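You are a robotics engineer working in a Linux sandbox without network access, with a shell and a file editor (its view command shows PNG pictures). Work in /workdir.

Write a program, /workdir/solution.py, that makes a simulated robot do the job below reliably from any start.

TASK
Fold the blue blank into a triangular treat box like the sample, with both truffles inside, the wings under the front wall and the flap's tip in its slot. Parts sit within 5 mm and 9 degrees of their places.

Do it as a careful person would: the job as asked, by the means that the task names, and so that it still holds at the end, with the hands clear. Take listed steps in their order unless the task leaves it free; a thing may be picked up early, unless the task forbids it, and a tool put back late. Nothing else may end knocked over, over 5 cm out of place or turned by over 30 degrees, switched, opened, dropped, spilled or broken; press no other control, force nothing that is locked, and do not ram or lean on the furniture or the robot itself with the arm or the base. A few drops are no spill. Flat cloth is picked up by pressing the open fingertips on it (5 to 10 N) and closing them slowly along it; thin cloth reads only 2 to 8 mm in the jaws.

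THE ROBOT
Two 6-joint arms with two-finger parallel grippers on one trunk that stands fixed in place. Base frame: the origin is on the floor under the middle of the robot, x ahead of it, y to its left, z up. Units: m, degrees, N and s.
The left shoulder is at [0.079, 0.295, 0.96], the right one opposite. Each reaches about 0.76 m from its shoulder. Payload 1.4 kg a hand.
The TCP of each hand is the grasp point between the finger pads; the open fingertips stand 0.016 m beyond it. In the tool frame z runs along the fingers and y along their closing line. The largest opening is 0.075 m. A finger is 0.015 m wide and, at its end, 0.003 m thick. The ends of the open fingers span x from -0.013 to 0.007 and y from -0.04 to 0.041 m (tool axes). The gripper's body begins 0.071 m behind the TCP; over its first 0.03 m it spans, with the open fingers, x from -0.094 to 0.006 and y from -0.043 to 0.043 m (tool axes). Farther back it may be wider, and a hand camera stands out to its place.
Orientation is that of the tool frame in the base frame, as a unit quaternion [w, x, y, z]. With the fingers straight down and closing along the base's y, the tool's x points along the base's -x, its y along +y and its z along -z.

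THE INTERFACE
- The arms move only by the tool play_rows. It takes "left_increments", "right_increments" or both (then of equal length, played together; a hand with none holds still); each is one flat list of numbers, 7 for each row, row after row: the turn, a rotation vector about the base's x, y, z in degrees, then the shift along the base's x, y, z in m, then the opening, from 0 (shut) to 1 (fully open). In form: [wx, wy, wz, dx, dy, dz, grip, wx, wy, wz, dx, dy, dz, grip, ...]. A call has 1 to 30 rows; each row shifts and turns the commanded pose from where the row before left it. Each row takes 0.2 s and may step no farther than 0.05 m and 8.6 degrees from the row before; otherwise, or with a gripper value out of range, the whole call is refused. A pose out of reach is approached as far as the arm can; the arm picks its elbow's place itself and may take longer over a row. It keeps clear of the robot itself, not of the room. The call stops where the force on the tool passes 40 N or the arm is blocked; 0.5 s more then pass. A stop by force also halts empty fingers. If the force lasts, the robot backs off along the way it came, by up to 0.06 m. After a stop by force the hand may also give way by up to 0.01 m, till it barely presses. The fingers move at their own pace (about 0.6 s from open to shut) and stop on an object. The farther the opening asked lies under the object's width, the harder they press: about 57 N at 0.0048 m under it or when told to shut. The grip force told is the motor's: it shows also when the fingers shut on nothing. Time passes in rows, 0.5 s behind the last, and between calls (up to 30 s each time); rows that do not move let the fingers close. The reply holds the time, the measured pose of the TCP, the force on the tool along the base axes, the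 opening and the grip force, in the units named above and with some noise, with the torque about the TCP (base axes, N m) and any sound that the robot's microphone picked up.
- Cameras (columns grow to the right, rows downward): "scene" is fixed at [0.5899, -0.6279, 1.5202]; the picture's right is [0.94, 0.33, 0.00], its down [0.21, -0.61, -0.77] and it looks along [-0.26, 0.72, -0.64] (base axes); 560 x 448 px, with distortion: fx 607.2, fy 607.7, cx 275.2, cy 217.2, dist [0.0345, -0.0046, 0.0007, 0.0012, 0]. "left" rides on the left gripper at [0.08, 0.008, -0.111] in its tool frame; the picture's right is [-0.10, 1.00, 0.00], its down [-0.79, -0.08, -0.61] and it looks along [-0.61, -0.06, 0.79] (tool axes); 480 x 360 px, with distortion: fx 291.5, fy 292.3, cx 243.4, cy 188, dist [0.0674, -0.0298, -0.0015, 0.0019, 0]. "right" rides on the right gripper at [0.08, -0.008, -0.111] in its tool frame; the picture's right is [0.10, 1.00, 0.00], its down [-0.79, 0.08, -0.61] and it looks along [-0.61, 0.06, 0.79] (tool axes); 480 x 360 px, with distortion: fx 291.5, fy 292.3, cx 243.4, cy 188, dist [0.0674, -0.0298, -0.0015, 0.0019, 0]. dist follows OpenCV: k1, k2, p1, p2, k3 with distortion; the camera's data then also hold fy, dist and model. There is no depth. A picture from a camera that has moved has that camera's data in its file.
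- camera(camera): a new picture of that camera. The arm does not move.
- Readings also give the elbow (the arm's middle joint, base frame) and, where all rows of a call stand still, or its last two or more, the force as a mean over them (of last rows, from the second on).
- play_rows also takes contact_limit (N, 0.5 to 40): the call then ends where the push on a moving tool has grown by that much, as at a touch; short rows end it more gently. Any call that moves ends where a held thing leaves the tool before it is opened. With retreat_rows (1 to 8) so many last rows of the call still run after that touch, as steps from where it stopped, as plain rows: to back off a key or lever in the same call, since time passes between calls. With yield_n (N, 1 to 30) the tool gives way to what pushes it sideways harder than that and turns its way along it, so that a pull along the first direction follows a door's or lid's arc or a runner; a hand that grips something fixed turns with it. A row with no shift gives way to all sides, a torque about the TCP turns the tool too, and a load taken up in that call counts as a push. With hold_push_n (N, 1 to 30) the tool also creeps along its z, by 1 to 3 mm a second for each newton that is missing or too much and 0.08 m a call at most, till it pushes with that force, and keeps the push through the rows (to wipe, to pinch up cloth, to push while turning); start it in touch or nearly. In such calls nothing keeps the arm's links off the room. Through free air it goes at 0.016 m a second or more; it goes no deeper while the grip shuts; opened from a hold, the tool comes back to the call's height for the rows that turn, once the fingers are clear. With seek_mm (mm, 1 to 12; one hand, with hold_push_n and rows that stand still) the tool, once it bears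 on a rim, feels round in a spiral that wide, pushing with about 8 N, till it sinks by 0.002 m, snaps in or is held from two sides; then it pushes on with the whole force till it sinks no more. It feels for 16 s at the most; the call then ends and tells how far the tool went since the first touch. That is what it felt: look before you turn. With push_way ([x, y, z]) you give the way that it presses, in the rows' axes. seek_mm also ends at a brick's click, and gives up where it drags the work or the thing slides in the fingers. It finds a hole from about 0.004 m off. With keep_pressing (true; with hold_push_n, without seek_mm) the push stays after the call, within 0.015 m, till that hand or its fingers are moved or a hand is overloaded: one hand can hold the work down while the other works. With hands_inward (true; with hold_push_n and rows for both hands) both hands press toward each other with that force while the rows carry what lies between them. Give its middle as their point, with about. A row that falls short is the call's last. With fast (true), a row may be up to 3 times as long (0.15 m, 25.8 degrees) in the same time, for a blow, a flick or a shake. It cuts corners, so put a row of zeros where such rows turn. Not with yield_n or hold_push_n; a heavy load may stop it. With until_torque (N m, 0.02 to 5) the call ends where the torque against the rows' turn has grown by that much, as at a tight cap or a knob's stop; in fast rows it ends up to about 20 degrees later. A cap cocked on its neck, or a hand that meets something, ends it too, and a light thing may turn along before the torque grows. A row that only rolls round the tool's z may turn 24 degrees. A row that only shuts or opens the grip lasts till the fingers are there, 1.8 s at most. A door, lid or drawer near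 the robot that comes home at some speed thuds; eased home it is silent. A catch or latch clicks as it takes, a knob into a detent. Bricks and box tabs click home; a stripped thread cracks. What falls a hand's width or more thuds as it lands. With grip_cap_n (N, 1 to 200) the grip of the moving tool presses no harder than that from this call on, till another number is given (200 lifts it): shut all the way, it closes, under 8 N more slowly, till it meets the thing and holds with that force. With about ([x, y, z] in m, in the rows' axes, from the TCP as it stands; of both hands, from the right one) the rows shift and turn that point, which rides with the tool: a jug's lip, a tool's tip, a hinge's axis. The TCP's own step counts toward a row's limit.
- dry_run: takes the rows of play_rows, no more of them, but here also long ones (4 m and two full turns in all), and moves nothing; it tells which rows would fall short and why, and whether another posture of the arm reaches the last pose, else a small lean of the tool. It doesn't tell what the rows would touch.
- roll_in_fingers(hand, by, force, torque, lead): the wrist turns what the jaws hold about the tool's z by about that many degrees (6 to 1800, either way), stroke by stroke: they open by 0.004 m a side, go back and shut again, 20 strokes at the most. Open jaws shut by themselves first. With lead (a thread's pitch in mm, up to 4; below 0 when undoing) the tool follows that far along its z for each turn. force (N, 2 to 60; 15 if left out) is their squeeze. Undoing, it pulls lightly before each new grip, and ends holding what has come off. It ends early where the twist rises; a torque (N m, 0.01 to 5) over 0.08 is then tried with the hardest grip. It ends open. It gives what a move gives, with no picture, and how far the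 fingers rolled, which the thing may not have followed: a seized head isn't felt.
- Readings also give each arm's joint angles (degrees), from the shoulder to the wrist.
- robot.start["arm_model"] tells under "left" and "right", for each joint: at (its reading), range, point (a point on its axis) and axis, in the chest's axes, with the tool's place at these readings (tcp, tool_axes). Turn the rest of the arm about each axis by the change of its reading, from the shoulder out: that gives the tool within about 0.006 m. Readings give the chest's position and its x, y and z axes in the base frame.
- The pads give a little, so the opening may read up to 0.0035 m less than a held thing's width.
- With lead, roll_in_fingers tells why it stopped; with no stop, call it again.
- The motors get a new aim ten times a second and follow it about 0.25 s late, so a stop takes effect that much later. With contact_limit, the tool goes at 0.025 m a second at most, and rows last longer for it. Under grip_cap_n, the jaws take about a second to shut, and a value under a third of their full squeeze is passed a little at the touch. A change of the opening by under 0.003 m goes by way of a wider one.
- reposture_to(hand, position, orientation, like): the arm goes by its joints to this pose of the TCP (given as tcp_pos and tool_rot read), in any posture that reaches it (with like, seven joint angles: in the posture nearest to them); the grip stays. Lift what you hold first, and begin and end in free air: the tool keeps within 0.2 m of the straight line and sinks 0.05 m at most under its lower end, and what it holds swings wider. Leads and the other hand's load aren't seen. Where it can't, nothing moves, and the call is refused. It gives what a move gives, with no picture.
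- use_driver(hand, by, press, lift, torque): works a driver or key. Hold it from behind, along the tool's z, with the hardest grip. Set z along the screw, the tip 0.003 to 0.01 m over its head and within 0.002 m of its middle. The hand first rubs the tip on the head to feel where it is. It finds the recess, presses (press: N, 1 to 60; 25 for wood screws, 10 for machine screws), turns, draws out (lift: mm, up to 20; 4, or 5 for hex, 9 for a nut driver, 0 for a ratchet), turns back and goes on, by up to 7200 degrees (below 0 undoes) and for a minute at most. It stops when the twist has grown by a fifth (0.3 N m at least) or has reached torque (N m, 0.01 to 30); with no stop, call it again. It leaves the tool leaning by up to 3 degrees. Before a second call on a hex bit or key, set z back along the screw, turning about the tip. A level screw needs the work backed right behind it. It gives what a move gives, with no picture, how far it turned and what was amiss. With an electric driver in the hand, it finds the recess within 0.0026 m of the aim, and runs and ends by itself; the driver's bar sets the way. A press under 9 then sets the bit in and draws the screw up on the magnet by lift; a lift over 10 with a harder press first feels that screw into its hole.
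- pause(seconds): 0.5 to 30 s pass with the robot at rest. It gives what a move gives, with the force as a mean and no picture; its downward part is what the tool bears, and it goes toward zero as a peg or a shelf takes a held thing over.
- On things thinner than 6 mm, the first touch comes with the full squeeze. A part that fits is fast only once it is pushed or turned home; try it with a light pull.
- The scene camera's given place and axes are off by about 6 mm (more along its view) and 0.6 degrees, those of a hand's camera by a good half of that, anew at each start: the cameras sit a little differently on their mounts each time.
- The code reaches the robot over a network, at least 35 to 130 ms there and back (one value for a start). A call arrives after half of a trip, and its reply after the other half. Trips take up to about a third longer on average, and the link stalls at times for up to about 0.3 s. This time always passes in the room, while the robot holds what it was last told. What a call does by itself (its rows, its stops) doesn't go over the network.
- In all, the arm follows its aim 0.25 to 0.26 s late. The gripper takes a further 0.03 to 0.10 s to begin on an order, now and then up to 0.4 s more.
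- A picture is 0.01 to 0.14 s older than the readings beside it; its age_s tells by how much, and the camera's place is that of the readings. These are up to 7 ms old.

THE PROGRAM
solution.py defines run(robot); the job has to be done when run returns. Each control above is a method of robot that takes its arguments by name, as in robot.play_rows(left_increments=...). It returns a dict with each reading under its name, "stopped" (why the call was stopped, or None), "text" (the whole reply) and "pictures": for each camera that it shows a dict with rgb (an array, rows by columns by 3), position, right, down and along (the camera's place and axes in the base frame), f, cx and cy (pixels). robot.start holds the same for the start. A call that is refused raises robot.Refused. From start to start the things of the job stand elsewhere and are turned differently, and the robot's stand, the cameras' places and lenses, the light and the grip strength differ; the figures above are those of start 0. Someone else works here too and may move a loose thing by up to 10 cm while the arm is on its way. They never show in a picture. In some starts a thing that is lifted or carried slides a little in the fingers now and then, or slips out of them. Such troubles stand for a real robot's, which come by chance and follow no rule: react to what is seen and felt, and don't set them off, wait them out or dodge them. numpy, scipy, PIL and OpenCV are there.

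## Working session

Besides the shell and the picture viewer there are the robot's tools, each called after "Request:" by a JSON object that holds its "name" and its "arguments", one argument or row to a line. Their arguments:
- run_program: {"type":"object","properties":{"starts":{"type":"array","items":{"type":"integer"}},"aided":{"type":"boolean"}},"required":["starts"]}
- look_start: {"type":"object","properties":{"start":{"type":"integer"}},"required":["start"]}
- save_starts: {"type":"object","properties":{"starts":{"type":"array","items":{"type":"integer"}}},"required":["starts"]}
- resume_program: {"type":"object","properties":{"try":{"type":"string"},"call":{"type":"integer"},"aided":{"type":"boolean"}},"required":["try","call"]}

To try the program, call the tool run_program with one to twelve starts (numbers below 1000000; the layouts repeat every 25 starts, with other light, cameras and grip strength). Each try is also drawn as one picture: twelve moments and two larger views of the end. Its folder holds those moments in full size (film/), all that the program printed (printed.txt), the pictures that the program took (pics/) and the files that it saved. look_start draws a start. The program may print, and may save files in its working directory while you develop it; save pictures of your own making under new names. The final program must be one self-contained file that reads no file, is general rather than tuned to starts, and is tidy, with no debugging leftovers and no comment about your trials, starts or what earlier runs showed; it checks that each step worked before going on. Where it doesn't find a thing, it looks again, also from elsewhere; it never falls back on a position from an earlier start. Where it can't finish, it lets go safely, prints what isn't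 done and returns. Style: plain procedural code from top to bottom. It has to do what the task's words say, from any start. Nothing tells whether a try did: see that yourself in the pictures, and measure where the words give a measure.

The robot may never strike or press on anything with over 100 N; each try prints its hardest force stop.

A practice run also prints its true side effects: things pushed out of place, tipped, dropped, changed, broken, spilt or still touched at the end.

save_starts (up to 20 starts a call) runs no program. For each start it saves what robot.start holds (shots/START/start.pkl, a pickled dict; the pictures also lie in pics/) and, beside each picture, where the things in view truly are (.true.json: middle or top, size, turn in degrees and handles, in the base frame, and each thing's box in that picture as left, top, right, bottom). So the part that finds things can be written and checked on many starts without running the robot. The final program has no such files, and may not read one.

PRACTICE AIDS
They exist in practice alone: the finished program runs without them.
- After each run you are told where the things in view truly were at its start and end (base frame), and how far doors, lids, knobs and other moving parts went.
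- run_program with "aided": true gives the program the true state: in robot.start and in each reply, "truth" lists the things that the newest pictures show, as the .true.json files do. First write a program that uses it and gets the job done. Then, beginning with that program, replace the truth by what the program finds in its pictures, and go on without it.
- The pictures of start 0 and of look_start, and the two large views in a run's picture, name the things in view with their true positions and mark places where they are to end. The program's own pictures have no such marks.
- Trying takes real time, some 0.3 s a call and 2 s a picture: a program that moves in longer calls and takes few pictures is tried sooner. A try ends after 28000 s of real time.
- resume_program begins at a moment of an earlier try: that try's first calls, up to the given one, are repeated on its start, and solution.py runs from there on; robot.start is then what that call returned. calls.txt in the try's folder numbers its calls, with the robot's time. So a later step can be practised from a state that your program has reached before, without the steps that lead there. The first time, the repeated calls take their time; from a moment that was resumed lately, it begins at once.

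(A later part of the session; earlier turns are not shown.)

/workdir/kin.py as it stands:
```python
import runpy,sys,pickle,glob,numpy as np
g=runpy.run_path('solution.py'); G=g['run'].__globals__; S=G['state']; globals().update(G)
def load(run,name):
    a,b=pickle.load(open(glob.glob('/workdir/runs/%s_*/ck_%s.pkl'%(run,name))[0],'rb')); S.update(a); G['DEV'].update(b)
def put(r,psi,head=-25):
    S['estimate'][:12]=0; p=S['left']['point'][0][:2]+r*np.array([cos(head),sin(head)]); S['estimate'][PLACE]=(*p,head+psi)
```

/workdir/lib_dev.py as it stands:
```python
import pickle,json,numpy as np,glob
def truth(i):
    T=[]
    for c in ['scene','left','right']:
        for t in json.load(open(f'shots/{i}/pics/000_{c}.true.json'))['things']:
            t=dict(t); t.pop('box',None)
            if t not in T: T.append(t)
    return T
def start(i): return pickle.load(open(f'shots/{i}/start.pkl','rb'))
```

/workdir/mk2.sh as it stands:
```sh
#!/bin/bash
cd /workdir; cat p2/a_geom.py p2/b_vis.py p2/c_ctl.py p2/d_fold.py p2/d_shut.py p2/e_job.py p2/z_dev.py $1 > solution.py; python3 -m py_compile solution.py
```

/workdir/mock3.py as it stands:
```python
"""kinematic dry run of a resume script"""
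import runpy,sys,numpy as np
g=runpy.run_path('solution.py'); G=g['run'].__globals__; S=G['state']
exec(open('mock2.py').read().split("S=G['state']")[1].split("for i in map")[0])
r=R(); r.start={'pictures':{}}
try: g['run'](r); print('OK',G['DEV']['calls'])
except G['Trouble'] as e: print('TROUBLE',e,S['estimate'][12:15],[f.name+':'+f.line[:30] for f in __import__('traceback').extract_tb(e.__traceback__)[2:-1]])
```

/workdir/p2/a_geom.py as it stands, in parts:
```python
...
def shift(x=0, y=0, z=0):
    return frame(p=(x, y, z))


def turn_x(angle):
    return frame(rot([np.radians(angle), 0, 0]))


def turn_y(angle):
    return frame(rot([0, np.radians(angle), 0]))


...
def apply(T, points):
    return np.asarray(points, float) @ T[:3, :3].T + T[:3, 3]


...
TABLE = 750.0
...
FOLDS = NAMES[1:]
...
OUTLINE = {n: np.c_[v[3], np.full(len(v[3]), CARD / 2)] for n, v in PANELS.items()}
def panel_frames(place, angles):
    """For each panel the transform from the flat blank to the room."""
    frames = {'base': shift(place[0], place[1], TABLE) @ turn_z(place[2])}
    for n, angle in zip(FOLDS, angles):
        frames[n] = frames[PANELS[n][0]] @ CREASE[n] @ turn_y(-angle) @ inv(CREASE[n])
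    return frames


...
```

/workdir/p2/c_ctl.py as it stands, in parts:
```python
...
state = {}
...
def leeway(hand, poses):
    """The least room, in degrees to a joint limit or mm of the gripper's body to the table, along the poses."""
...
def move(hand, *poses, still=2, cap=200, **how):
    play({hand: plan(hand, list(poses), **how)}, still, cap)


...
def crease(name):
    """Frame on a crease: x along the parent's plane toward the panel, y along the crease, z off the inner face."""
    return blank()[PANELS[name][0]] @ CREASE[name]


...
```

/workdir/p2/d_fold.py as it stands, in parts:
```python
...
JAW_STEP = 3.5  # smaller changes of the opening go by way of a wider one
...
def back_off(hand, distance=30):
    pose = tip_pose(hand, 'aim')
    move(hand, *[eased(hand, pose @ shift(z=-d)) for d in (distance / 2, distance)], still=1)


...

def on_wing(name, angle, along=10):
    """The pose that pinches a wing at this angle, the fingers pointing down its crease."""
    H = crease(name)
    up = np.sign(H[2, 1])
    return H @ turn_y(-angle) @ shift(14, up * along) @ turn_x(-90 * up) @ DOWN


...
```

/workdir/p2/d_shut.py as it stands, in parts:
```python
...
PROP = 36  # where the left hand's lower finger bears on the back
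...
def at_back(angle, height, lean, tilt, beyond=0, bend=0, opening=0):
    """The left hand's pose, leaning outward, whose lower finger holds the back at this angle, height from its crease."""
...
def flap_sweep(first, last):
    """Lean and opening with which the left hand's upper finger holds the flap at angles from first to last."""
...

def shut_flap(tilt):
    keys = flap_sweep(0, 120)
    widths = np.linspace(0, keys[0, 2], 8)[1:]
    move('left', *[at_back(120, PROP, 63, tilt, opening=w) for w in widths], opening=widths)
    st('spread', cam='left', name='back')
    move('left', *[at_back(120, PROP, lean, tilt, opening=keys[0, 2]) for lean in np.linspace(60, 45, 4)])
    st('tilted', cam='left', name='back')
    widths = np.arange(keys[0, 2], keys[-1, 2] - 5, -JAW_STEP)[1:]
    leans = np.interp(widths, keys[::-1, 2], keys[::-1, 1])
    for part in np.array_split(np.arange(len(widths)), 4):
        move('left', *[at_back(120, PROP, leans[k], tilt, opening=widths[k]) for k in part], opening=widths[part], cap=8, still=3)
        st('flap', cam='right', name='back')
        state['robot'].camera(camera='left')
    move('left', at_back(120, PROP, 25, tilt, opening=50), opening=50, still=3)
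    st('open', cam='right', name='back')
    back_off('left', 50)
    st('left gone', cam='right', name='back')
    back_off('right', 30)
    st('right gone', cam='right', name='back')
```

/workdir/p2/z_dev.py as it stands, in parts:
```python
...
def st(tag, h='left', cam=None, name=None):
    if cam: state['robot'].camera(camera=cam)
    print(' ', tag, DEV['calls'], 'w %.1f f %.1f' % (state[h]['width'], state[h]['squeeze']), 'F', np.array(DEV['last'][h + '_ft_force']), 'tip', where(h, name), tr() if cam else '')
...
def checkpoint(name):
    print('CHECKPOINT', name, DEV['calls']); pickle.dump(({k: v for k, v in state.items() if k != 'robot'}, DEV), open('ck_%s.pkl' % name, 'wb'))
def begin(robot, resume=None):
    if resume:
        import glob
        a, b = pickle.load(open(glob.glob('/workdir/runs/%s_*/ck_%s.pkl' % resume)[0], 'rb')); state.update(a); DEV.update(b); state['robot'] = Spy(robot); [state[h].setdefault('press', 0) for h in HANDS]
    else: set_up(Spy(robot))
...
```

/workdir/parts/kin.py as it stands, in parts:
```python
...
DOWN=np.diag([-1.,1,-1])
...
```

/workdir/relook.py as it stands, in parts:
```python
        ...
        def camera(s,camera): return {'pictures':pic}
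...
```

View /workdir/a.png

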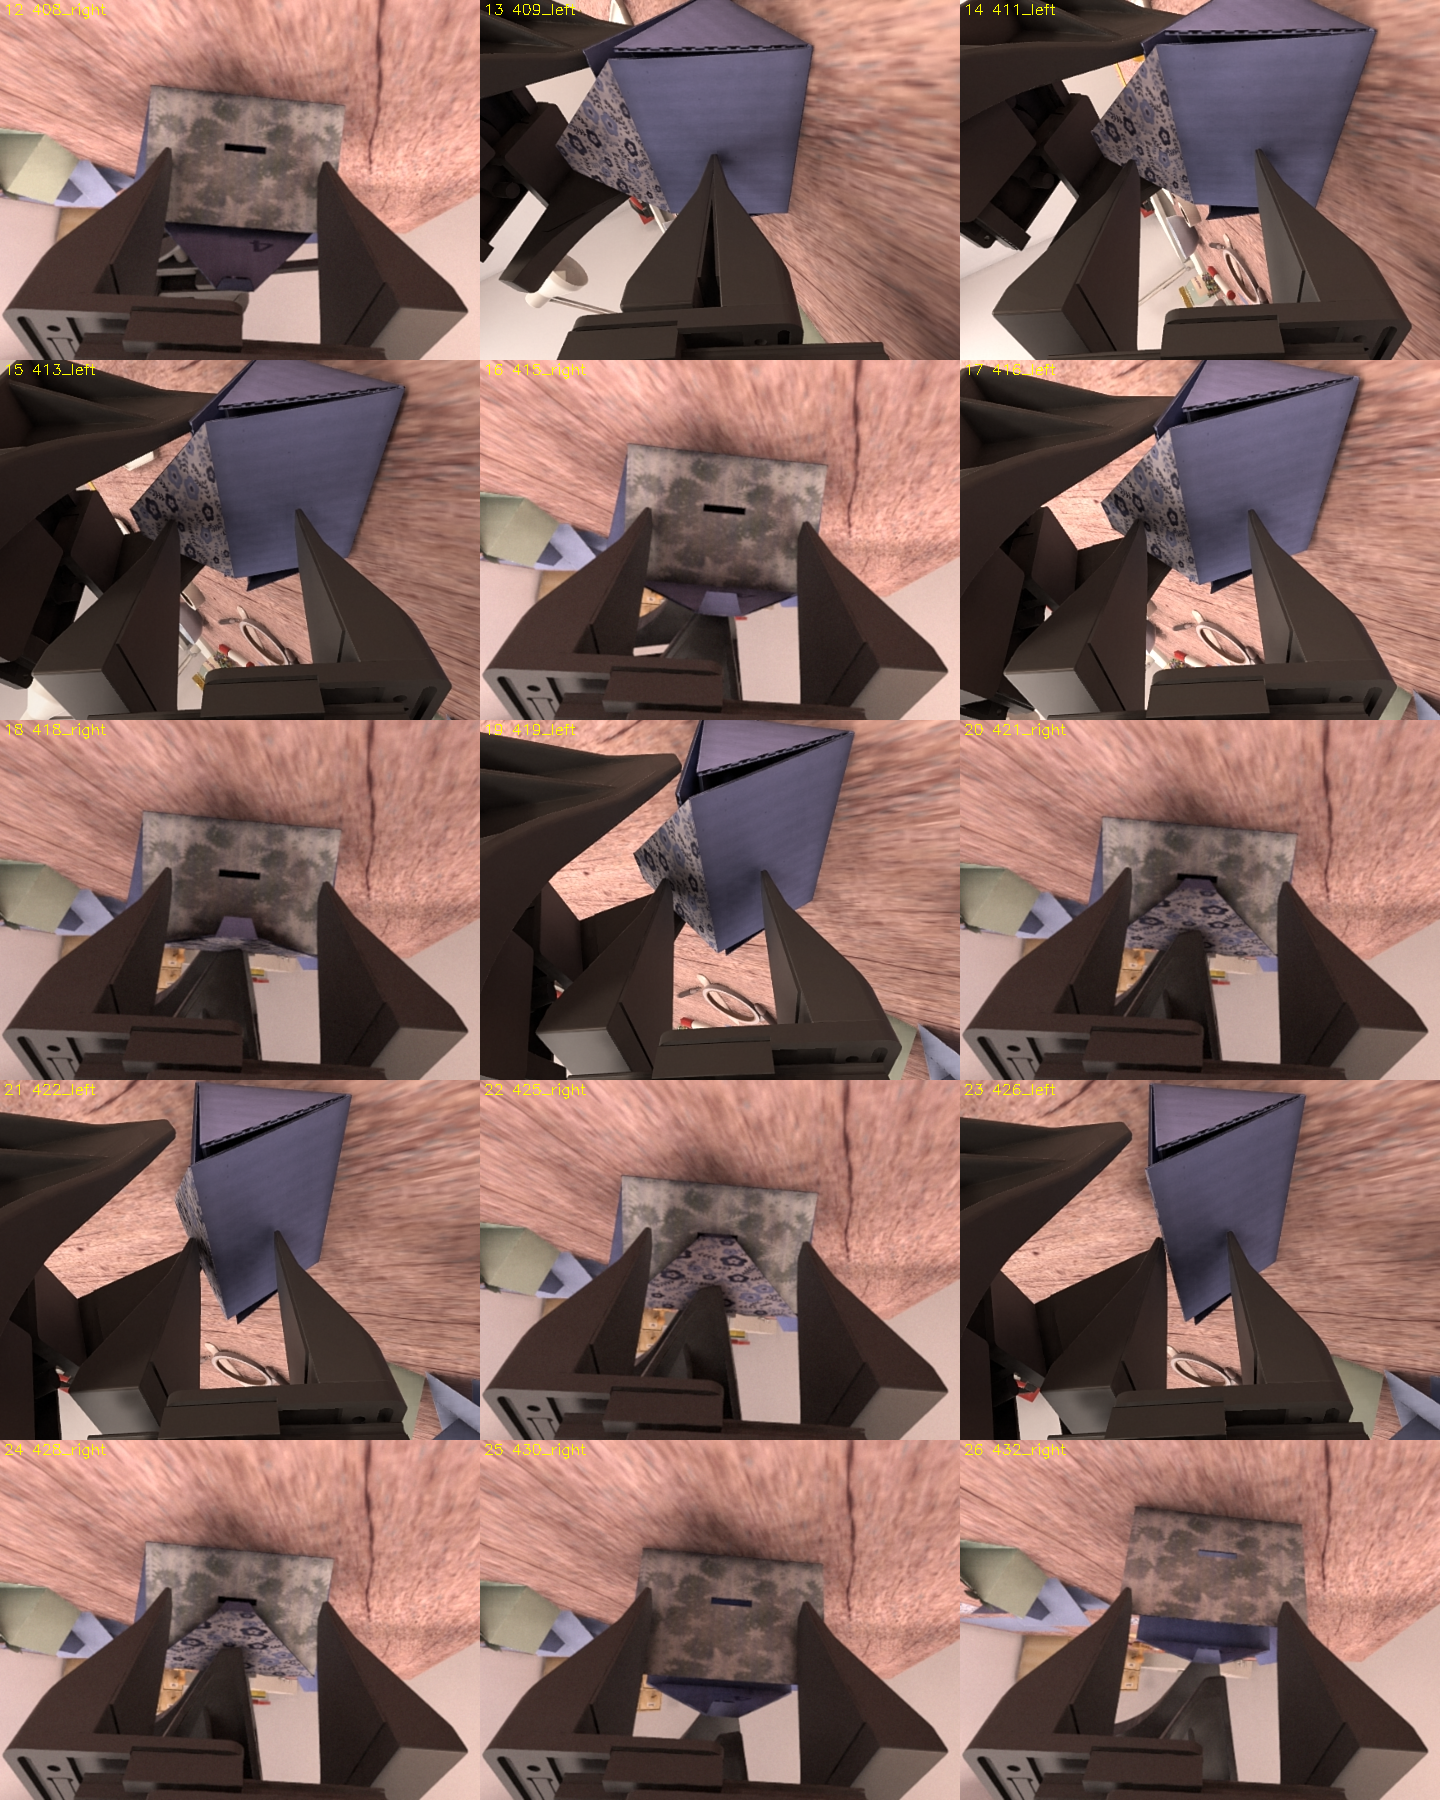

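```bash
cd /workdir
python3 - <<'E'
s=open('p2/d_shut.py').read()
d=s.index('def shut_flap')
new2='''def shut_flap(tilt):
    keys = flap_sweep(0, 120)
    widths = np.linspace(0, keys[0, 2], 8)[1:]
    move('left', *[at_back(120, PROP, 63, tilt, opening=w) for w in widths], opening=widths, still=0)
    move('left', *[at_back(120, PROP, lean, tilt, opening=keys[0, 2]) for lean in np.linspace(60, 45, 4)], still=0)
    widths = np.arange(keys[0, 2], 33, -JAW_STEP)[1:]
    leans = np.interp(widths, keys[::-1, 2], keys[::-1, 1])
    move('left', *[at_back(120, PROP, lean, tilt, opening=w) for lean, w in zip(leans, widths)], opening=widths, cap=8, still=3)
    st('flap', cam='right', name='back')
    checkpoint('near')
    for width in np.arange(widths[-1], 16, -JAW_STEP)[1:]:
        move('left', at_back(120, PROP, 18, tilt, opening=width), opening=width, cap=8, still=3)
        st('home', cam='right', name='back')
        state['robot'].camera(camera='left')
        if state['sounds']:
            break
    move('left', at_back(120, PROP, 25, tilt, opening=50), opening=50, still=3)
    st('open', cam='right', name='back')
    back_off('left', 50)
    st('left gone', cam='right', name='back')
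    back_off('right', 30)
    st('right gone', cam='right', name='back')
'''
open('p2/d_shut.py','w').write(s[:d]+new2)
E
cat > e21.py <<'E'
def run(robot):
    begin(robot, ('062', 'walls'))
    shut_flap(12)
E
./mk2.sh e21.py; python3 mock3.py | tail -30
```

```text
OK 368
```

Request:
{"name": "resume_program", "arguments": {
  "try": "runs/062_start3",
  "call": 352,
  "aided": true
}}

```text
start 3: the program ran to its end; ended at 581 s after 13 calls; force stops 0; side effects: none; picture: runs/063_start3/film.png
truly, at the start (base frame, m): blue box blank middle [0.49, 0.089, 0.751], turned 5.0 degrees; gold truffle middle [0.424, -0.15, 0.764], turned -84.0 degrees; gold truffle middle [0.43, -0.208, 0.764], turned -84.0 degrees; ruler middle [0.42, -0.58, 0.751], turned -10.0 degrees; finished sample box middle [0.481, 0.365, 0.782], turned -120.0 degrees; blue box blank tip middle [0.476, 0.244, 0.751], turned to 0.0 degrees (shut 90.0, open 0.0); kitchen scale tare button middle [0.604, -0.615, 0.769], slid to -0.0 (shut 0.0, open 0.002); blue box blank flap middle [0.479, 0.213, 0.751], turned to 0.0 degrees (shut 120.0, open 0.0); long blue card offcut middle [0.611, 0.371, 0.75], its own corners [[0.585, 0.423, 0.75], [0.61, 0.332, 0.75], [0.636, 0.356, 0.75], [0.636, 0.356, 0.75]], 100% lying open; blue box blank back middle [0.484, 0.16, 0.751], turned to 0.0 degrees (shut 120.0, open 0.0); kitchen scale middle [0.69, -0.56, 0.759], turned -90.0 degrees; blue box blank left end middle [0.421, 0.083, 0.751], turned to 0.0 degrees (shut 90.0, open 0.0); truffle dish middle [0.427, -0.179, 0.754], turned -84.0 degrees
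truly, at the end (base frame, m): blue box blank middle [0.487, 0.08, 0.751], turned -26.0 degrees; gold truffle middle [0.424, -0.15, 0.764], turned -84.0 degrees; gold truffle middle [0.43, -0.208, 0.764], turned -84.0 degrees; blue box blank flap middle [0.482, 0.07, 0.798], turned to 116.7 degrees (shut 120.0, open 0.0); blue box blank front middle [0.479, 0.063, 0.781], turned to 118.8 degrees (shut 120.0, open 0.0); blue box blank tip middle [0.477, 0.06, 0.773], turned to 96.7 degrees (shut 90.0, open 0.0); blue box blank back middle [0.494, 0.095, 0.782], turned to 121.5 degrees (shut 120.0, open 0.0); blue box blank left wing middle [0.441, 0.083, 0.779], turned to 90.8 degrees (shut 90.0, open 0.0); blue box blank right wing middle [0.52, 0.046, 0.779], turned to 93.9 degrees (shut 90.0, open 0.0); blue box blank left end middle [0.44, 0.103, 0.77], turned to 84.7 degrees (shut 90.0, open 0.0); blue box blank right end middle [0.535, 0.057, 0.77], turned to 77.8 degrees (shut 90.0, open 0.0); base of the mint box middle [0.673, 0.093, 0.774], turned to -0.0 degrees (shut 0.0, open 19.0); right side of the mint box middle [0.677, 0.058, 0.766], turned to 0.0 degrees (shut 0.0, open 19.0); truffle dish middle [0.427, -0.179, 0.754], turned -84.0 degrees; front of the mint box middle [0.696, 0.071, 0.78], turned to -0.0 degrees (shut 0.0, open 19.0); right front gusset of the mint box middle [0.697, 0.045, 0.767], turned to 0.0 degrees (shut 0.0, open -90.0)
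truly, parts that move: blue box blank tip turns from 90 (shut) to 0 (open) degrees: 0 at the start, 0 to 96.8 on the way, 96.7 at the end; kitchen scale tare button slides from 0 (shut) to 2 (open) mm: -0 at the start, -0 to -0 on the way, -0 at the end; blue box blank flap turns from 120 (shut) to 0 (open) degrees: 0 at the start, -1.2 to 116.7 on the way, 116.7 at the end; blue box blank back turns from 120 (shut) to 0 (open) degrees: 0 at the start, 0 to 124.5 on the way, 121.5 at the end; blue box blank left end turns from 90 (shut) to 0 (open) degrees: 0 at the start, 0 to 85.4 on the way, 84.7 at the end; blue box blank left wing turns from 90 (shut) to 0 (open) degrees: 73.1 at the start, 73 to 90.9 on the way, 90.8 at the end; blue box blank front turns from 120 (shut) to 0 (open) degrees: 56.6 at the start, 56.6 to 118.8 on the way, 118.8 at the end; blue box blank right wing turns from 90 (shut) to 0 (open) degrees: 69 at the start, 69 to 94 on the way, 93.9 at the end
  flap 356 w 33.2 f 0.3 F [7.5 0.  1.6] tip [-32.7  -1.9  46.6] T 485 78 -26 front=118 back=121 flap=92 Rwing=94 Lwing=91
CHECKPOINT near 356
   !! 357 heard: click
  home 358 w 29.6 f 0.2 F [6.  0.3 5. ] tip [-29.9  -1.9  39.6] T 485 77 -26 flap=117
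  open 361 w 50.2 f 0.0 F [-4.1  2.  -0.6] tip [-26.9   0.8  37.9] T 487 80 -26 
  left gone 363 w 50.4 f 0.0 F [ 0.3 -0.5 -2.9] tip [-19.4  12.7  83.2] T 487 80 -26 
  right gone 365 w 50.4 f 0.1 F [-0.7 -0.8 -2.8] tip [-19.4  13.   83.5] T 487 80 -26
```

View /workdir/runs/063_start3/film.png

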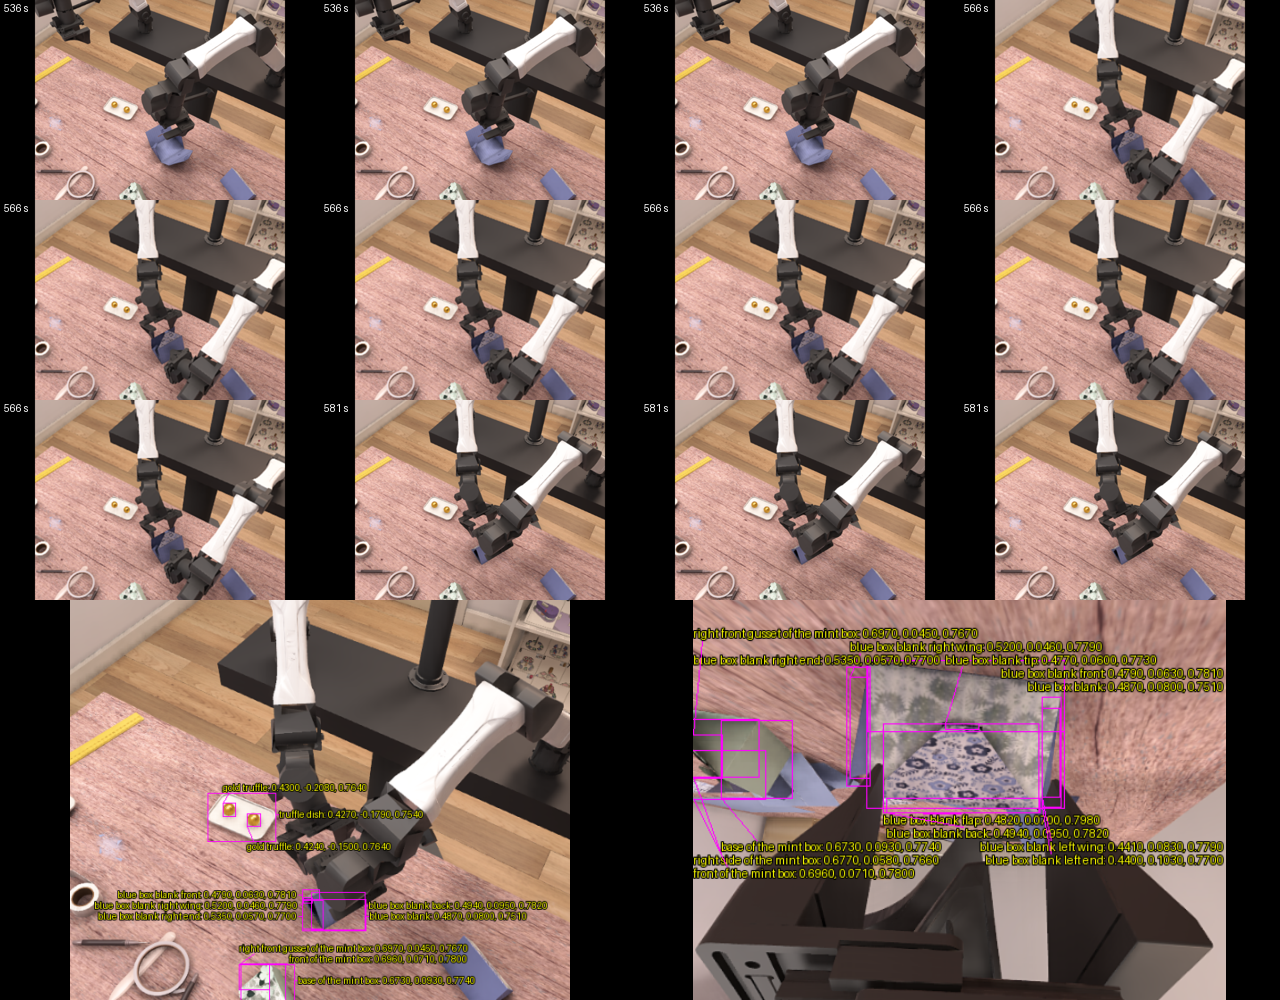

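```bash
cd /workdir
for r in 038 039 040 041 050 051 053 058; do echo "== $r"; d=$(ls -d runs/${r}_*|head -1); f=$(ls $d/*.py 2>/dev/null|head -1); [ -n "$f" ] && awk '/^def run/{p=1} p' $f; done; ls runs/039_start3; for e in e7 e8 e9 e10 e11 e12 e13 e14 e15 e16 e17 e18; do [ -f $e.py ] && { echo "== $e"; awk '/^def run/{p=1} p' $e.py | cut -c1-170 | head -14; }; done; cat mock2.py
```

```text
== 038
def run(robot):
    begin(robot)
    find_blank()
    present_ends()
    checkpoint('presented')
    for n in ('left end', 'right end'):
        lift(n, 0); survey()
    for n in ('left end', 'right end'):
        fold(n); survey()
        for _ in range(3):
            if angle_of(n) < 86:
                scoop(n, 0, 178); survey()
    checkpoint('ends')
    for n in ('right wing', 'left wing'):
        fold_wing(n); survey()
    checkpoint('wings')
    if not hasattr(robot, 'play_rows'):
        bring_to(work_place(10))
        lift('tip', 0); scoop('tip', 0, 178); lift('flap', 0); scoop('flap', 0, 165); scoop('flap', 0, 165); lift('back', -20 * outward(crease('back'))); lift('front', -15 * outward(crease('front')))
== 039
def run(robot):
    begin(robot, ('038', 'presented'))
    for n in ('left end', 'right end'):
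        lift(n, 0); survey()
    for n in ('left end', 'right end'):
        fold(n); survey()
    checkpoint('folded')
    for n in ('left end', 'right end') * 3:
        if angle_of(n) < 86:
            scoop(n, 0, 170); survey()
    checkpoint('ends')
    for n in ('right wing', 'left wing'):
        fold_wing(n); survey()
    checkpoint('wings')
== 040
def run(robot):
    begin(robot, ('039', 'ends'))
    bring_to(work_place(126))
    checkpoint('c1')
    fold_wing('right wing'); survey()
    checkpoint('w1')
    bring_to(work_place(30))
    checkpoint('c2')
    fold_wing('left wing'); survey()
    checkpoint('wings')
== 041
def run(robot):
    begin(robot, ('040', 'wings'))
    bring_to(work_place(3))
    checkpoint('c3')
    lift('tip', 0); survey()
    checkpoint('tip1')
    scoop('tip', 0, 178); survey()
    checkpoint('tip2')
    lift('flap', 0); survey()
    checkpoint('flap1')
== 050
def run(robot):
    begin(robot, ('041', 'c3'))
    raise_back(); survey()
    checkpoint('back1')
    bend_tip(); inspect_tip(50)
    checkpoint('tip1')
    if angle_of('tip') < 25: return
    scoop('tip', 0, 178); inspect_tip(95)
    checkpoint('tip2')
    if angle_of('tip') < 80: return
    lift('flap', 0); survey()
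    checkpoint('flap1')
== 051
def run(robot):
    begin(robot, ('050', 'back1'))
    bend_tip(); inspect_tip(65)
    checkpoint('tip1')
    if angle_of('tip') < 25: return
    scoop('tip', 0, 178); inspect_tip(95)
    checkpoint('tip2')
== 053
def run(robot):
    begin(robot, ('052', 'flap1'))
    raise_wall('front'); survey()
    checkpoint('front1')
    travel('left', upright('left', (330, 280, 950), 0))
    survey('right')
    travel('right', overview('right', 70, 20)); look('right')
    travel('right', upright('right', (330, -150, 900), 0))
    checkpoint('seen')
    shut_front()
    checkpoint('front2')
    shut_back()
    checkpoint('back2')
== 058
def run(robot):
    begin(robot, ('051', 'tip1'))
    scoop('tip', 0, 178); inspect_tip(95)
    expect('tip', 95, 1)
    raise_wall('front'); survey()
    park('left')
    survey('right')
    travel('right', view_of('right', blank()['base'][:3, 3], 85, 22)); look('right')
    checkpoint('seen')
    sweep_back(); park('right'); survey()
    fold('front', (115,)); survey()
    checkpoint('front2')
    if angle_of('back') < 45: return
    park('left')
    tilt = shut_walls()
    checkpoint('walls')
    shut_flap(tilt)
calls.txt
ck_ends.pkl
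ck_folded.pkl
film
film.png
fit_018.jpg
fit_031.jpg
fit_033.jpg
fit_047.jpg
fit_049.jpg
fit_063.jpg
fit_065.jpg
fit_077.jpg
fit_079.jpg
fit_091.jpg
fit_093.jpg
fit_105.jpg
fit_107.jpg
fit_119.jpg
fit_121.jpg
fit_133.jpg
fit_135.jpg
fit_149.jpg
fit_151.jpg
look_018.pkl
look_031.pkl
look_033.pkl
look_047.pkl
look_049.pkl
look_063.pkl
look_065.pkl
look_077.pkl
look_079.pkl
look_091.pkl
look_093.pkl
look_105.pkl
look_107.pkl
look_119.pkl
look_121.pkl
look_133.pkl
look_135.pkl
look_147.pkl
look_149.pkl
look_151.pkl
look_153.pkl
pics
printed.txt
solution.py
== e10
def run(robot):
    begin(robot)
    find_blank()
    present_front()
    checkpoint('presented')
    lift('front', -20 * outward('front'))
    survey()
    checkpoint('front')
    first_turn()
    checkpoint('p1')
    if not hasattr(robot, 'play_rows'):
        for n in ('left end', 'right end'): lift(n, 0)
        for n in ('left end', 'right end'): fold(n, 0, 135); scoop(n, 0, 164)
== e11
def run(robot):
    begin(robot, ('035', 'ends lifted'))
    for n in ('left end', 'right end'):
        fold(n, 0, 135)
        survey()
    checkpoint('ends folded')
    for n in ('left end', 'right end'):
        scoop(n, 0, 164)
        survey()
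    checkpoint('ends scooped')
== e12
def run(robot):
    begin(robot, ('038', 'presented'))
    for n in ('left end', 'right end'):
        lift(n, 0); survey()
    for n in ('left end', 'right end'):
        fold(n); survey()
    checkpoint('folded')
    for n in ('left end', 'right end') * 3:
        if angle_of(n) < 86:
            scoop(n, 0, 170); survey()
    checkpoint('ends')
    for n in ('right wing', 'left wing'):
        fold_wing(n); survey()
    checkpoint('wings')
== e13
def run(robot):
    begin(robot)
    find_blank()
    present_ends()
    print('psi', askew(state['estimate'][PLACE]), state['estimate'][PLACE][:2] - state['home'])
== e14
def run(robot):
    begin(robot, ('039', 'ends'))
    bring_to(work_place(126))
    checkpoint('c1')
    fold_wing('right wing'); survey()
    checkpoint('w1')
    bring_to(work_place(30))
    checkpoint('c2')
    fold_wing('left wing'); survey()
    checkpoint('wings')
== e15
def run(robot):
    begin(robot, ('041', 'c3'))
    raise_back(); survey()
    checkpoint('back1')
    bend_tip(); inspect_tip(50)
    checkpoint('tip1')
    if angle_of('tip') < 25: return
    scoop('tip', 0, 178); inspect_tip(95)
    checkpoint('tip2')
    if angle_of('tip') < 80: return
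    lift('flap', 0); survey()
    checkpoint('flap1')
== e16
def run(robot):
    begin(robot, ('041', 'c3'))
    length, pinned, opening = 9.1, 30, 43
    tilt = choose('left', lambda t: lift_poses('tip', 0, t), TILTS, 'the tip'); print(tilt)
    aim('left', lambda: astride('tip', -pinned, 0, 0, opening, tilt, 35), opening)
    for lean in (1, 0, -1, -2, -3, -4, -1.5):
        move('left', astride('tip', -pinned, 0, lean, opening, tilt, 6))
        settle('left')
        if lean in (1, -4): probe('air %.1f' % lean, 'tip')
        move('left', astride('tip', -pinned, 0, lean, opening, tilt), press=20, still=3)
        probe('down %.1f' % lean, 'tip')
    grip('left', opening - 8, still=6, cap=5)
    probe('caught', 'tip')
    grip('left', opening - 8, still=4, cap=10)
== e17
def run(robot):
    begin(robot)
    find_blank()
    for k in range(4):
        CAPS[:] = [(5, 10), (4, 5)][(k + int(robot.start['left_tcp_pos'][0] * 1000)) % 2]
        print('TRY', CAPS)
        lift('tip', 0); inspect('tip')
        if angle_of('tip') > 12: break
    else: return
    scoop('tip', 0, 178); inspect('tip')
    if angle_of('tip') < 80: return
    CAPS[:] = 5, 10
    lift('flap', 0); inspect('flap')
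== e18
def run(robot):
    begin(robot, ('050', 'back1'))
    bend_tip(); inspect_tip(65)
    checkpoint('tip1')
    if angle_of('tip') < 25: return
    scoop('tip', 0, 178); inspect_tip(95)
    checkpoint('tip2')
"""kinematic dry run of solution.py on the saved layouts: python mock2.py [starts]"""
import runpy,sys,numpy as np,io,contextlib
from lib_dev import *
g=runpy.run_path('solution.py'); G=g['run'].__globals__; S=G['state']
def play(rows_of,still=2,cap=0):
    G['DEV']['calls']+=1
    for h,rows in rows_of.items():
        a=S[h]; a['command'],a['opening']=rows[-1]; a['q']=a['aim'].copy(); a['width']=a['opening']; a['squeeze']=9; a['torque']=np.zeros(3); a['width']+=10*(cap==5)
def look(h): S['doubt']={}; S[h]['seen']=True; return True
ch=G['choose']
def choose(h,f,o,what):
    r=ch(h,f,o,what)
    if what!='a pose': print('%s:%s'%(what.replace('the ','')[:9],str(r).replace(' ','')),end=' ')
    return r
G.update(play=play,look=look,checkpoint=lambda n:None,st=lambda *a,**k:None,choose=choose)
class R:
    Refused=RuntimeError
    def camera(s,camera): return {'pictures':s.start['pictures']}
for i in map(int,sys.argv[1:] or [17]):
    r=R(); r.start=start(i); S.clear(); G['DEV']['calls']=0; print('\n#',i,end=' ')
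    try: g['run'](r); print('OK',G['DEV']['calls'],end='')
    except G['Trouble'] as e: print('TROUBLE',e,S['estimate'][12:15],[f.name+':'+f.line[:30] for f in __import__('traceback').extract_tb(e.__traceback__)[2:-1]],end='')
print()
```

```bash
cd /workdir; cut -c1-150 runs/039_start3/printed.txt | grep -v "down \|  pinned" | head -70; cut -c1-150 runs/040_start3/printed.txt | head -50
```

```text
Ll 18 True 113/115  j [ 2.2 -0.9  1.1] [499  79  53] T 497 70 52  
  caught 25 w 58.4 f 4.6 F [-0.7 -0.2 22.4] tip [26.8 -2.1 -3.7] 
  leaned 27 w 53.6 f 9.8 F [-6.4 -0.5 21.6] tip [13.8 -1.5 17.3] T 495 68 52 Lend=55
Ll 31 True 140/140  j [-2.3 -0.5 -0.9] [499  81  53] T 496 72 52 Lend=22 
Ll 33 True 109/110  j [ 0.1 -1.8  1.3] [498  81  53] T 496 72 52 Lend=22 
  caught 41 w 60.2 f 3.4 F [ 0.3 -0.2 20.3] tip [29.5  4.6 -3.3] 
  leaned 43 w 54.2 f 1.9 F [ 1.4  0.4 21.1] tip [13.1  2.9 18.8] T 497 73 52 Rend=55 Lend=22
Ll 47 True 137/137  j [-1.7  0.4 -0.8] [498  82  53] T 497 72 52 Rend=23 Lend=22 
Ll 49 True 113/113  j [ 0.1  0.3 -0.2] [498  82  53] T 497 72 52 Rend=23 Lend=22 
  around 54 w 19.6 f 0.1 F [-3.7  3.   0.8] tip [41.8 -0.2 13.2] T 497 72 52 Rend=23 Lend=22
  pinched 56 w 0.6 f 50.9 F [ 4.5 -7.4 -0.3] tip [23.9 -0.8 35.1] T 497 76 53 Rend=23 Lend=51
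  folded 58 w 0.6 f 50.3 F [-9.7  0.7  2.1] tip [-39.5  -0.3  26.9] T 501 78 53 Rend=23 Lend=141
Ll 63 True 145/145  j [2.7 2.1 1. ] [498  79  53] T 498 69 52 Rend=23 Lend=74 
Ll 65 True 124/126  j [0.9 0.5 0.4] [499  79  53] T 498 69 52 Rend=23 Lend=74 
  around 68 w 20.4 f 0.2 F [-4.7 -0.5  0.9] tip [42.5 -0.3 14.5] T 498 69 52 Rend=23 Lend=74
  pinched 70 w 0.4 f 49.3 F [10.9  1.2 -0.4] tip [27.6 -2.  36.3] T 497 69 50 Rend=52 Lend=74
  folded 72 w 0.4 f 49.6 F [ 0.7 -0.7  3. ] tip [-38.5  -3.1  28.1] T 498 64 52 t1 Rend=142 Lend=74
Ll 77 True 144/145  j [-4.1 -2.2 -0.4] [499  83  52] T 498 73 52 Rend=76 Lend=74 
CHECKPOINT folded 77
Ll 79 True 151/151  j [ 1.2  0.1 -1.4] [499  83  52] T 498 73 52 Rend=76 Lend=74 
  scooped 87 w 31.4 f 0.1 F [-3.2 -1.3 10.4] tip [-39.5  -2.    3.7] T 497 71 51 Rend=75 Lend=155
Ll 91 True 146/148  j [-1.8 -0.2  1.1] [500  83  52] T 499 73 52 Rend=75 Lend=85 
Ll 93 True 137/139  j [-0.8  0.1  0.3] [501  84  52] T 499 73 52 Rend=75 Lend=85 
  scooped 101 w 30.4 f 0.0 F [ 2.6 -0.1  6.3] tip [-38.3  -0.2   6.1] T 501 76 52 Rend=155 Lend=85
Ll 105 True 144/145  j [ 2.4  1.3 -1.2] [500  82  52] T 499 74 52 Rend=85 Lend=84 
Ll 107 True 141/145  j [-0.9 -0.9 -0.3] [500  82  52] T 499 74 52 Rend=85 Lend=84 
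  scooped 115 w 34.0 f 2.9 F [-6.8  0.6 10.1] tip [-44.4  -1.9   0.8] T 498 72 52 Rend=85 Lend=167 Lwing=-9
Ll 119 True 133/136  j [-4.2 -0.4  0.9] [503  84  53] T 500 75 52 Rend=84 Lend=93 
Ll 121 True 119/123  j [-0.3 -0.3  0.3] [502  84  52] T 500 75 52 Rend=84 Lend=93 
  scooped 129 w 33.6 f 1.0 F [ 6.  -2.3  8.5] tip [-43.3  -0.3   3.1] T 502 77 52 Rend=166 Lend=93 Rwing=-4
Ll 133 True 133/136  j [ 4.7  1.7 -0.4] [502  81  53] T 500 74 52 Rend=92 Lend=93 
CHECKPOINT ends 133
Ll 135 True 95/95  j [-2.7  0.9  0.2] [502  81  52] T 500 74 52 Rend=92 Lend=93 
  around 138 w 16.4 f 0.1 F [-7.   2.1  0.5] tip [14.1  7.9  0.1] T 500 74 52 Rend=92 Lend=93
  pinched 140 w 0.2 f 47.8 F [-3.1  2.1  0.9] tip [14.5  7.9  0.5] T 502 76 52 Rend=92 Lend=93
  rolled 142 w 0.2 f 48.3 F [ 4.7 -3.3  2.2] tip [-20.5  23.   23.8] T 481 126 18 t25 front=25 Rend=120 Lend=93 Rwing=45
Ll 147 False   j [0. 0. 0.] [502  81  52] T 505 117 10 front=10 Rend=92 Lend=92 Rwing=22 ERR front-8 Rwing+51
Ll 149 False 32/100 x2 j [0. 0. 0.] [502  81  52] T 505 117 10 front=10 Rend=92 Lend=92 Rwing=22 ERR front-8 Rwing+51
Ll 151 False 21/119 x2 j [0. 0. 0.] [502  81  52] T 505 117 10 front=10 Rend=92 Lend=92 Rwing=22 ERR front-8 Rwing+51
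Ll 153 False   j [0. 0. 0.] [502  81  52] T 505 117 10 front=10 Rend=92 Lend=92 Rwing=22 ERR front-8 Rwing+51
Traceback (most recent call last):
  File "solution.py", line 1031, in run
    fold_wing(n); survey()
                  ~~~~~~^^
  File "solution.py", line 670, in survey
    raise Trouble('the blank is not to be seen')
<run_path>.Trouble: the blank is not to be seen
Ll 135 True 98/101  j [0.1 0.5 0.4] [502  81  53] T 500 74 52 Rend=92 Lend=93 
  around 140 w 12.4 f 0.0 F [-2.9  2.4 -0.6] tip [ -1.8 -12.2  31.3] T 500 74 52 Rend=92 Lend=93
  pinched 142 w 0.4 f 51.0 F [-0.5  0.8 -0.6] tip [ -1.9 -11.1  31.9] T 500 73 51 Rend=92 Lend=93
Ll 147 True 96/114  j [-0.6  0.9 -0.5] [494  97 100] T 492 87 99 Rend=92 Lend=88 ERR Lend+5
CHECKPOINT c1 147
Ll 149 True 82/100  j [-0.5  0.2 -0.8] [493  96 101] T 492 87 99 Rend=92 Lend=88 ERR Lend+5
  around 152 w 15.6 f 0.1 F [-5.8  2.8  1.2] tip [14.7 10.4  0.5] T 492 87 99 Rend=92 Lend=88
  half 155 w 0.2 f 50.6 F [ 4.6 -3.8  5.4] tip [-2.5 10.  15.8] T 492 88 99 Rend=92 Lend=88 Rwing=87
  rolled 148 157 w 0.6 f 51.0 F [ 3.9 -3.2  3.8] tip [-5.5 10.8 19.5] T 488 81 82 t3 Rend=92 Lend=88 Rwing=125
Ll 163 True 105/121  j [ 3.1 -5.1  0.3] [491  95  93] T 489 87 92 Rend=92 Lend=88 Rwing=69 ERR Lend+4 Rwing+10
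CHECKPOINT w1 163
Ll 165 True 90/91 x2 j [ 1.9  1.  -0.3] [491  95  93] T 489 87 92 Rend=92 Lend=88 Rwing=69 ERR Rwing+5
  around 168 w 13.2 f 0.0 F [-6.1  4.1  1.1] tip [  1.8 -11.7  32.6] T 489 87 92 Rend=92 Lend=88 Rwing=69
  pinched 170 w 0.4 f 50.6 F [ 5.1 -5.4  0. ] tip [  1.7 -10.4  34. ] T 491 81 91 Rend=92 Lend=92 Rwing=69
Ll 175 True 102/103  j [1.7 3.  1. ] [491  93   4] T 490 84 4 Rend=92 Lend=89 Rwing=69 ERR Rwing+5
CHECKPOINT c2 175
Ll 177 True 74/78  j [-1.1 -1.5  0.8] [492  93   4] T 490 84 4 Rend=92 Lend=89 Rwing=69 ERR Rwing+5
  around 183 w 16.0 f 0.0 F [ 6.5 -1.9 -1.6] tip [13.7 -9.3 -0.7] T 490 84 4 Rend=92 Lend=89 Rwing=69
  half 186 w 0.2 f 51.2 F [0.4 0.  8. ] tip [-4.  -9.  12.1] T 490 85 3 Rend=92 Lend=88 Rwing=69 Lwing=87
  rolled 148 188 w 0.4 f 51.1 F [ 4.4 -2.4  5.1] tip [-8.9 -9.5 15.2] T 494 86 12 t2 Rend=92 Lend=88 Rwing=69 Lwing=133
Ll 194 True 98/99  j [-1.8 -3.  -0.7] [493  95   7] T 492 87 7 Rend=92 Lend=89 Rwing=69 Lwing=73 ERR Rwing+5 Lwing+6
CHECKPOINT wings 194
```

```bash
cd /workdir; python3 - <<'E'
def sub(f,a,b):
    s=open(f).read(); assert s.count(a)==1,(f,a,s.count(a)); open(f,'w').write(s.replace(a,b))
sub('p2/d_fold.py','''def on_wing(name, angle, along=10):
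    """The pose that pinches a wing at this angle, the fingers pointing down its crease."""
    H = crease(name)
    up = np.sign(H[2, 1])
    return H @ turn_y(-angle) @ shift(14, up * along) @ turn_x(-90 * up) @ DOWN
''','''def on_wing(name, angle, slant):
    """The pose that pinches a wing at this angle, the fingers pointing down its crease and slanting toward it."""
    H = crease(name)
    up = np.sign(H[2, 1])
    return H @ turn_y(-angle) @ shift(16.5 - slant / 12, up * 9) @ turn_x(-90 * up) @ DOWN @ turn_y(slant)
''')
E
./mk2.sh e21.py; cat > t2.py <<'E'
from kin import *
load('039','ends')
for name,psis in (('right wing',range(90,181,10)),('left wing',range(-30,91,10))):
  for r in (430,480,530):
    for sl in (0,10,20):
        out=[]
        for psi in psis:
            put(r,psi)
            ps=[on_wing(name,0,sl)@shift(z=-45)]+[on_wing(name,a,sl) for a in np.linspace(0,156,10)]
            out.append('%4.0f'%leeway('left',ps))
        print(name[0],r,'sl%2d'%sl,' '.join(out))
  print('psi       ',' '.join('%4d'%p for p in psis))
E
python3 t2.py
```

```text
r 430 sl 0  -42  -29  -17   -4   10   23   36   44   33   20
r 430 sl10  -41  -28  -16   -2   12   24   24   24   18    8
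r 430 sl20  -40  -29  -16   -2    2    2    2    2   -5  -90
r 480 sl 0  -41  -30  -17   -5    8   21   34   38   27   15
r 480 sl10  -40  -29  -17   -4   10   24   24   14  -90  -90
r 480 sl20  -40  -30  -18   -5    2    2  -90  -90  -90  -90
r 530 sl 0  -41  -30  -18   -6    7   20   32   23  -90  -90
r 530 sl10  -40  -29  -18   -5    8  -90  -90  -90  -90  -90
r 530 sl20  -90  -90  -90  -90  -90  -90  -90  -90  -90  -90
psi          90  100  110  120  130  140  150  160  170  180
l 430 sl 0  -13   -2    9   21   33   41   37   23   10   -3  -17  -30  -42
l 430 sl10  -90  -90  -90    3   14   24   24   24   12   -2  -16  -29  -41
l 430 sl20  -90  -90  -90  -90  -90    2    2    2    2   -3  -17  -30  -41
l 480 sl 0  -90  -90  -90    8   22   33   34   21    8   -5  -17  -30  -42
l 480 sl10  -90  -90  -90  -90  -90    7   21   24   10   -4  -17  -30  -41
l 480 sl20  -90  -90  -90  -90  -90  -90  -90  -90    2   -5  -19  -31  -41
l 530 sl 0  -90  -90  -90  -90  -90    8   30   20    7   -6  -18  -30  -41
l 530 sl10  -90  -90  -90  -90  -90  -90  -90  -90    8   -6  -18  -30  -41
l 530 sl20  -90  -90  -90  -90  -90  -90  -90  -90  -90  -90  -90  -90  -90
psi         -30  -20  -10    0   10   20   30   40   50   60   70   80   90
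```

```bash
cd /workdir; cat > t3.py <<'E'
from kin import *
def corners(w,e):
    a=dict.fromkeys(FOLDS,0); a['right wing']=w; a['right end']=e
    P=apply(panel_frames((0,0,0),[a[n] for n in FOLDS])['right wing'],OUTLINE['right wing'])-(0,-35,TABLE+.75)
    return ['u %.1f s %.1f ang %.0f'%(p[0],np.hypot(p[1],p[2]),180-np.degrees(np.arctan2(p[2],p[1]))) for p in P[1:3]]
for e in (95,90,85,78):
    for w in (69,75,80,85,90,95): print(e,w,corners(w,e))
E
python3 t3.py
```

```text
95 69 ['u 28.9 s 10.1 ang 86', 'u 25.9 s 48.1 ang 113']
95 75 ['u 28.3 s 9.0 ang 98', 'u 25.3 s 47.8 ang 116']
95 80 ['u 28.0 s 8.5 ang 109', 'u 25.0 s 47.7 ang 118']
95 85 ['u 27.8 s 8.3 ang 122', 'u 24.8 s 47.7 ang 120']
95 90 ['u 27.8 s 8.6 ang 135', 'u 24.8 s 47.7 ang 123']
95 95 ['u 28.0 s 9.3 ang 146', 'u 25.0 s 47.9 ang 125']
90 69 ['u 29.9 s 11.9 ang 87', 'u 29.8 s 49.9 ang 113']
90 75 ['u 29.2 s 10.9 ang 97', 'u 29.1 s 49.6 ang 115']
90 80 ['u 28.8 s 10.3 ang 106', 'u 28.7 s 49.5 ang 117']
90 85 ['u 28.5 s 10.0 ang 116', 'u 28.5 s 49.5 ang 119']
90 90 ['u 28.4 s 10.1 ang 127', 'u 28.4 s 49.5 ang 121']
90 95 ['u 28.5 s 10.5 ang 137', 'u 28.5 s 49.5 ang 124']
85 69 ['u 31.0 s 13.6 ang 87', 'u 33.9 s 51.3 ang 112']
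85 75 ['u 30.2 s 12.6 ang 96', 'u 33.1 s 51.1 ang 114']
85 80 ['u 29.7 s 12.0 ang 104', 'u 32.7 s 51.0 ang 116']
85 85 ['u 29.4 s 11.7 ang 112', 'u 32.3 s 51.0 ang 118']
85 90 ['u 29.2 s 11.6 ang 122', 'u 32.2 s 50.9 ang 120']
85 95 ['u 29.2 s 11.8 ang 131', 'u 32.2 s 51.0 ang 123']
78 69 ['u 32.8 s 15.8 ang 88', 'u 39.9 s 52.8 ang 111']
78 75 ['u 31.9 s 15.0 ang 95', 'u 39.0 s 52.7 ang 113']
78 80 ['u 31.3 s 14.4 ang 101', 'u 38.4 s 52.6 ang 115']
78 85 ['u 30.9 s 14.0 ang 109', 'u 37.9 s 52.6 ang 117']
78 90 ['u 30.6 s 13.7 ang 116', 'u 37.7 s 52.5 ang 119']
78 95 ['u 30.5 s 13.7 ang 124', 'u 37.5 s 52.6 ang 121']
```

```bash
cd /workdir; cat lib_dev.py; cat > t4.py <<'E'
from lib_dev import *
import cv2,json,numpy as np,glob
ims=[]
for i in range(40):
    for cam in ('right','scene','left'):
        T=json.load(open('shots/%d/pics/000_%s.true.json'%(i,cam)))['things']
        d=[t for t in T if t['name']=='truffle dish' and 'box' in t]
        if not d: continue
        l,t,r,b=d[0]['box']; im=cv2.imread('shots/%d/pics/000_%s.png'%(i,cam)); H,W=im.shape[:2]
        cx,cy=(l+r)//2,(t+b)//2
        if not(10<cx<W-10 and 10<cy<H-10): continue
        im=cv2.copyMakeBorder(im,70,70,70,70,0)[cy+10:cy+130,cx+10:cx+130]
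        im=cv2.resize(im,(160,160),interpolation=cv2.INTER_CUBIC); cv2.putText(im,'%d%s'%(i,cam[0]),(2,12),0,.45,(0,0,255),1); ims.append(im)
print(len(ims))
while len(ims)%9: ims.append(ims[0]*0)
cv2.imwrite('a.png',np.vstack([np.hstack(ims[i:i+9]) for i in range(0,len(ims),9)]))
E
python3 t4.py
```

```text
import pickle,json,numpy as np,glob
def truth(i):
    T=[]
    for c in ['scene','left','right']:
        for t in json.load(open(f'shots/{i}/pics/000_{c}.true.json'))['things']:
            t=dict(t); t.pop('box',None)
            if t not in T: T.append(t)
    return T
def start(i): return pickle.load(open(f'shots/{i}/start.pkl','rb'))
70
```

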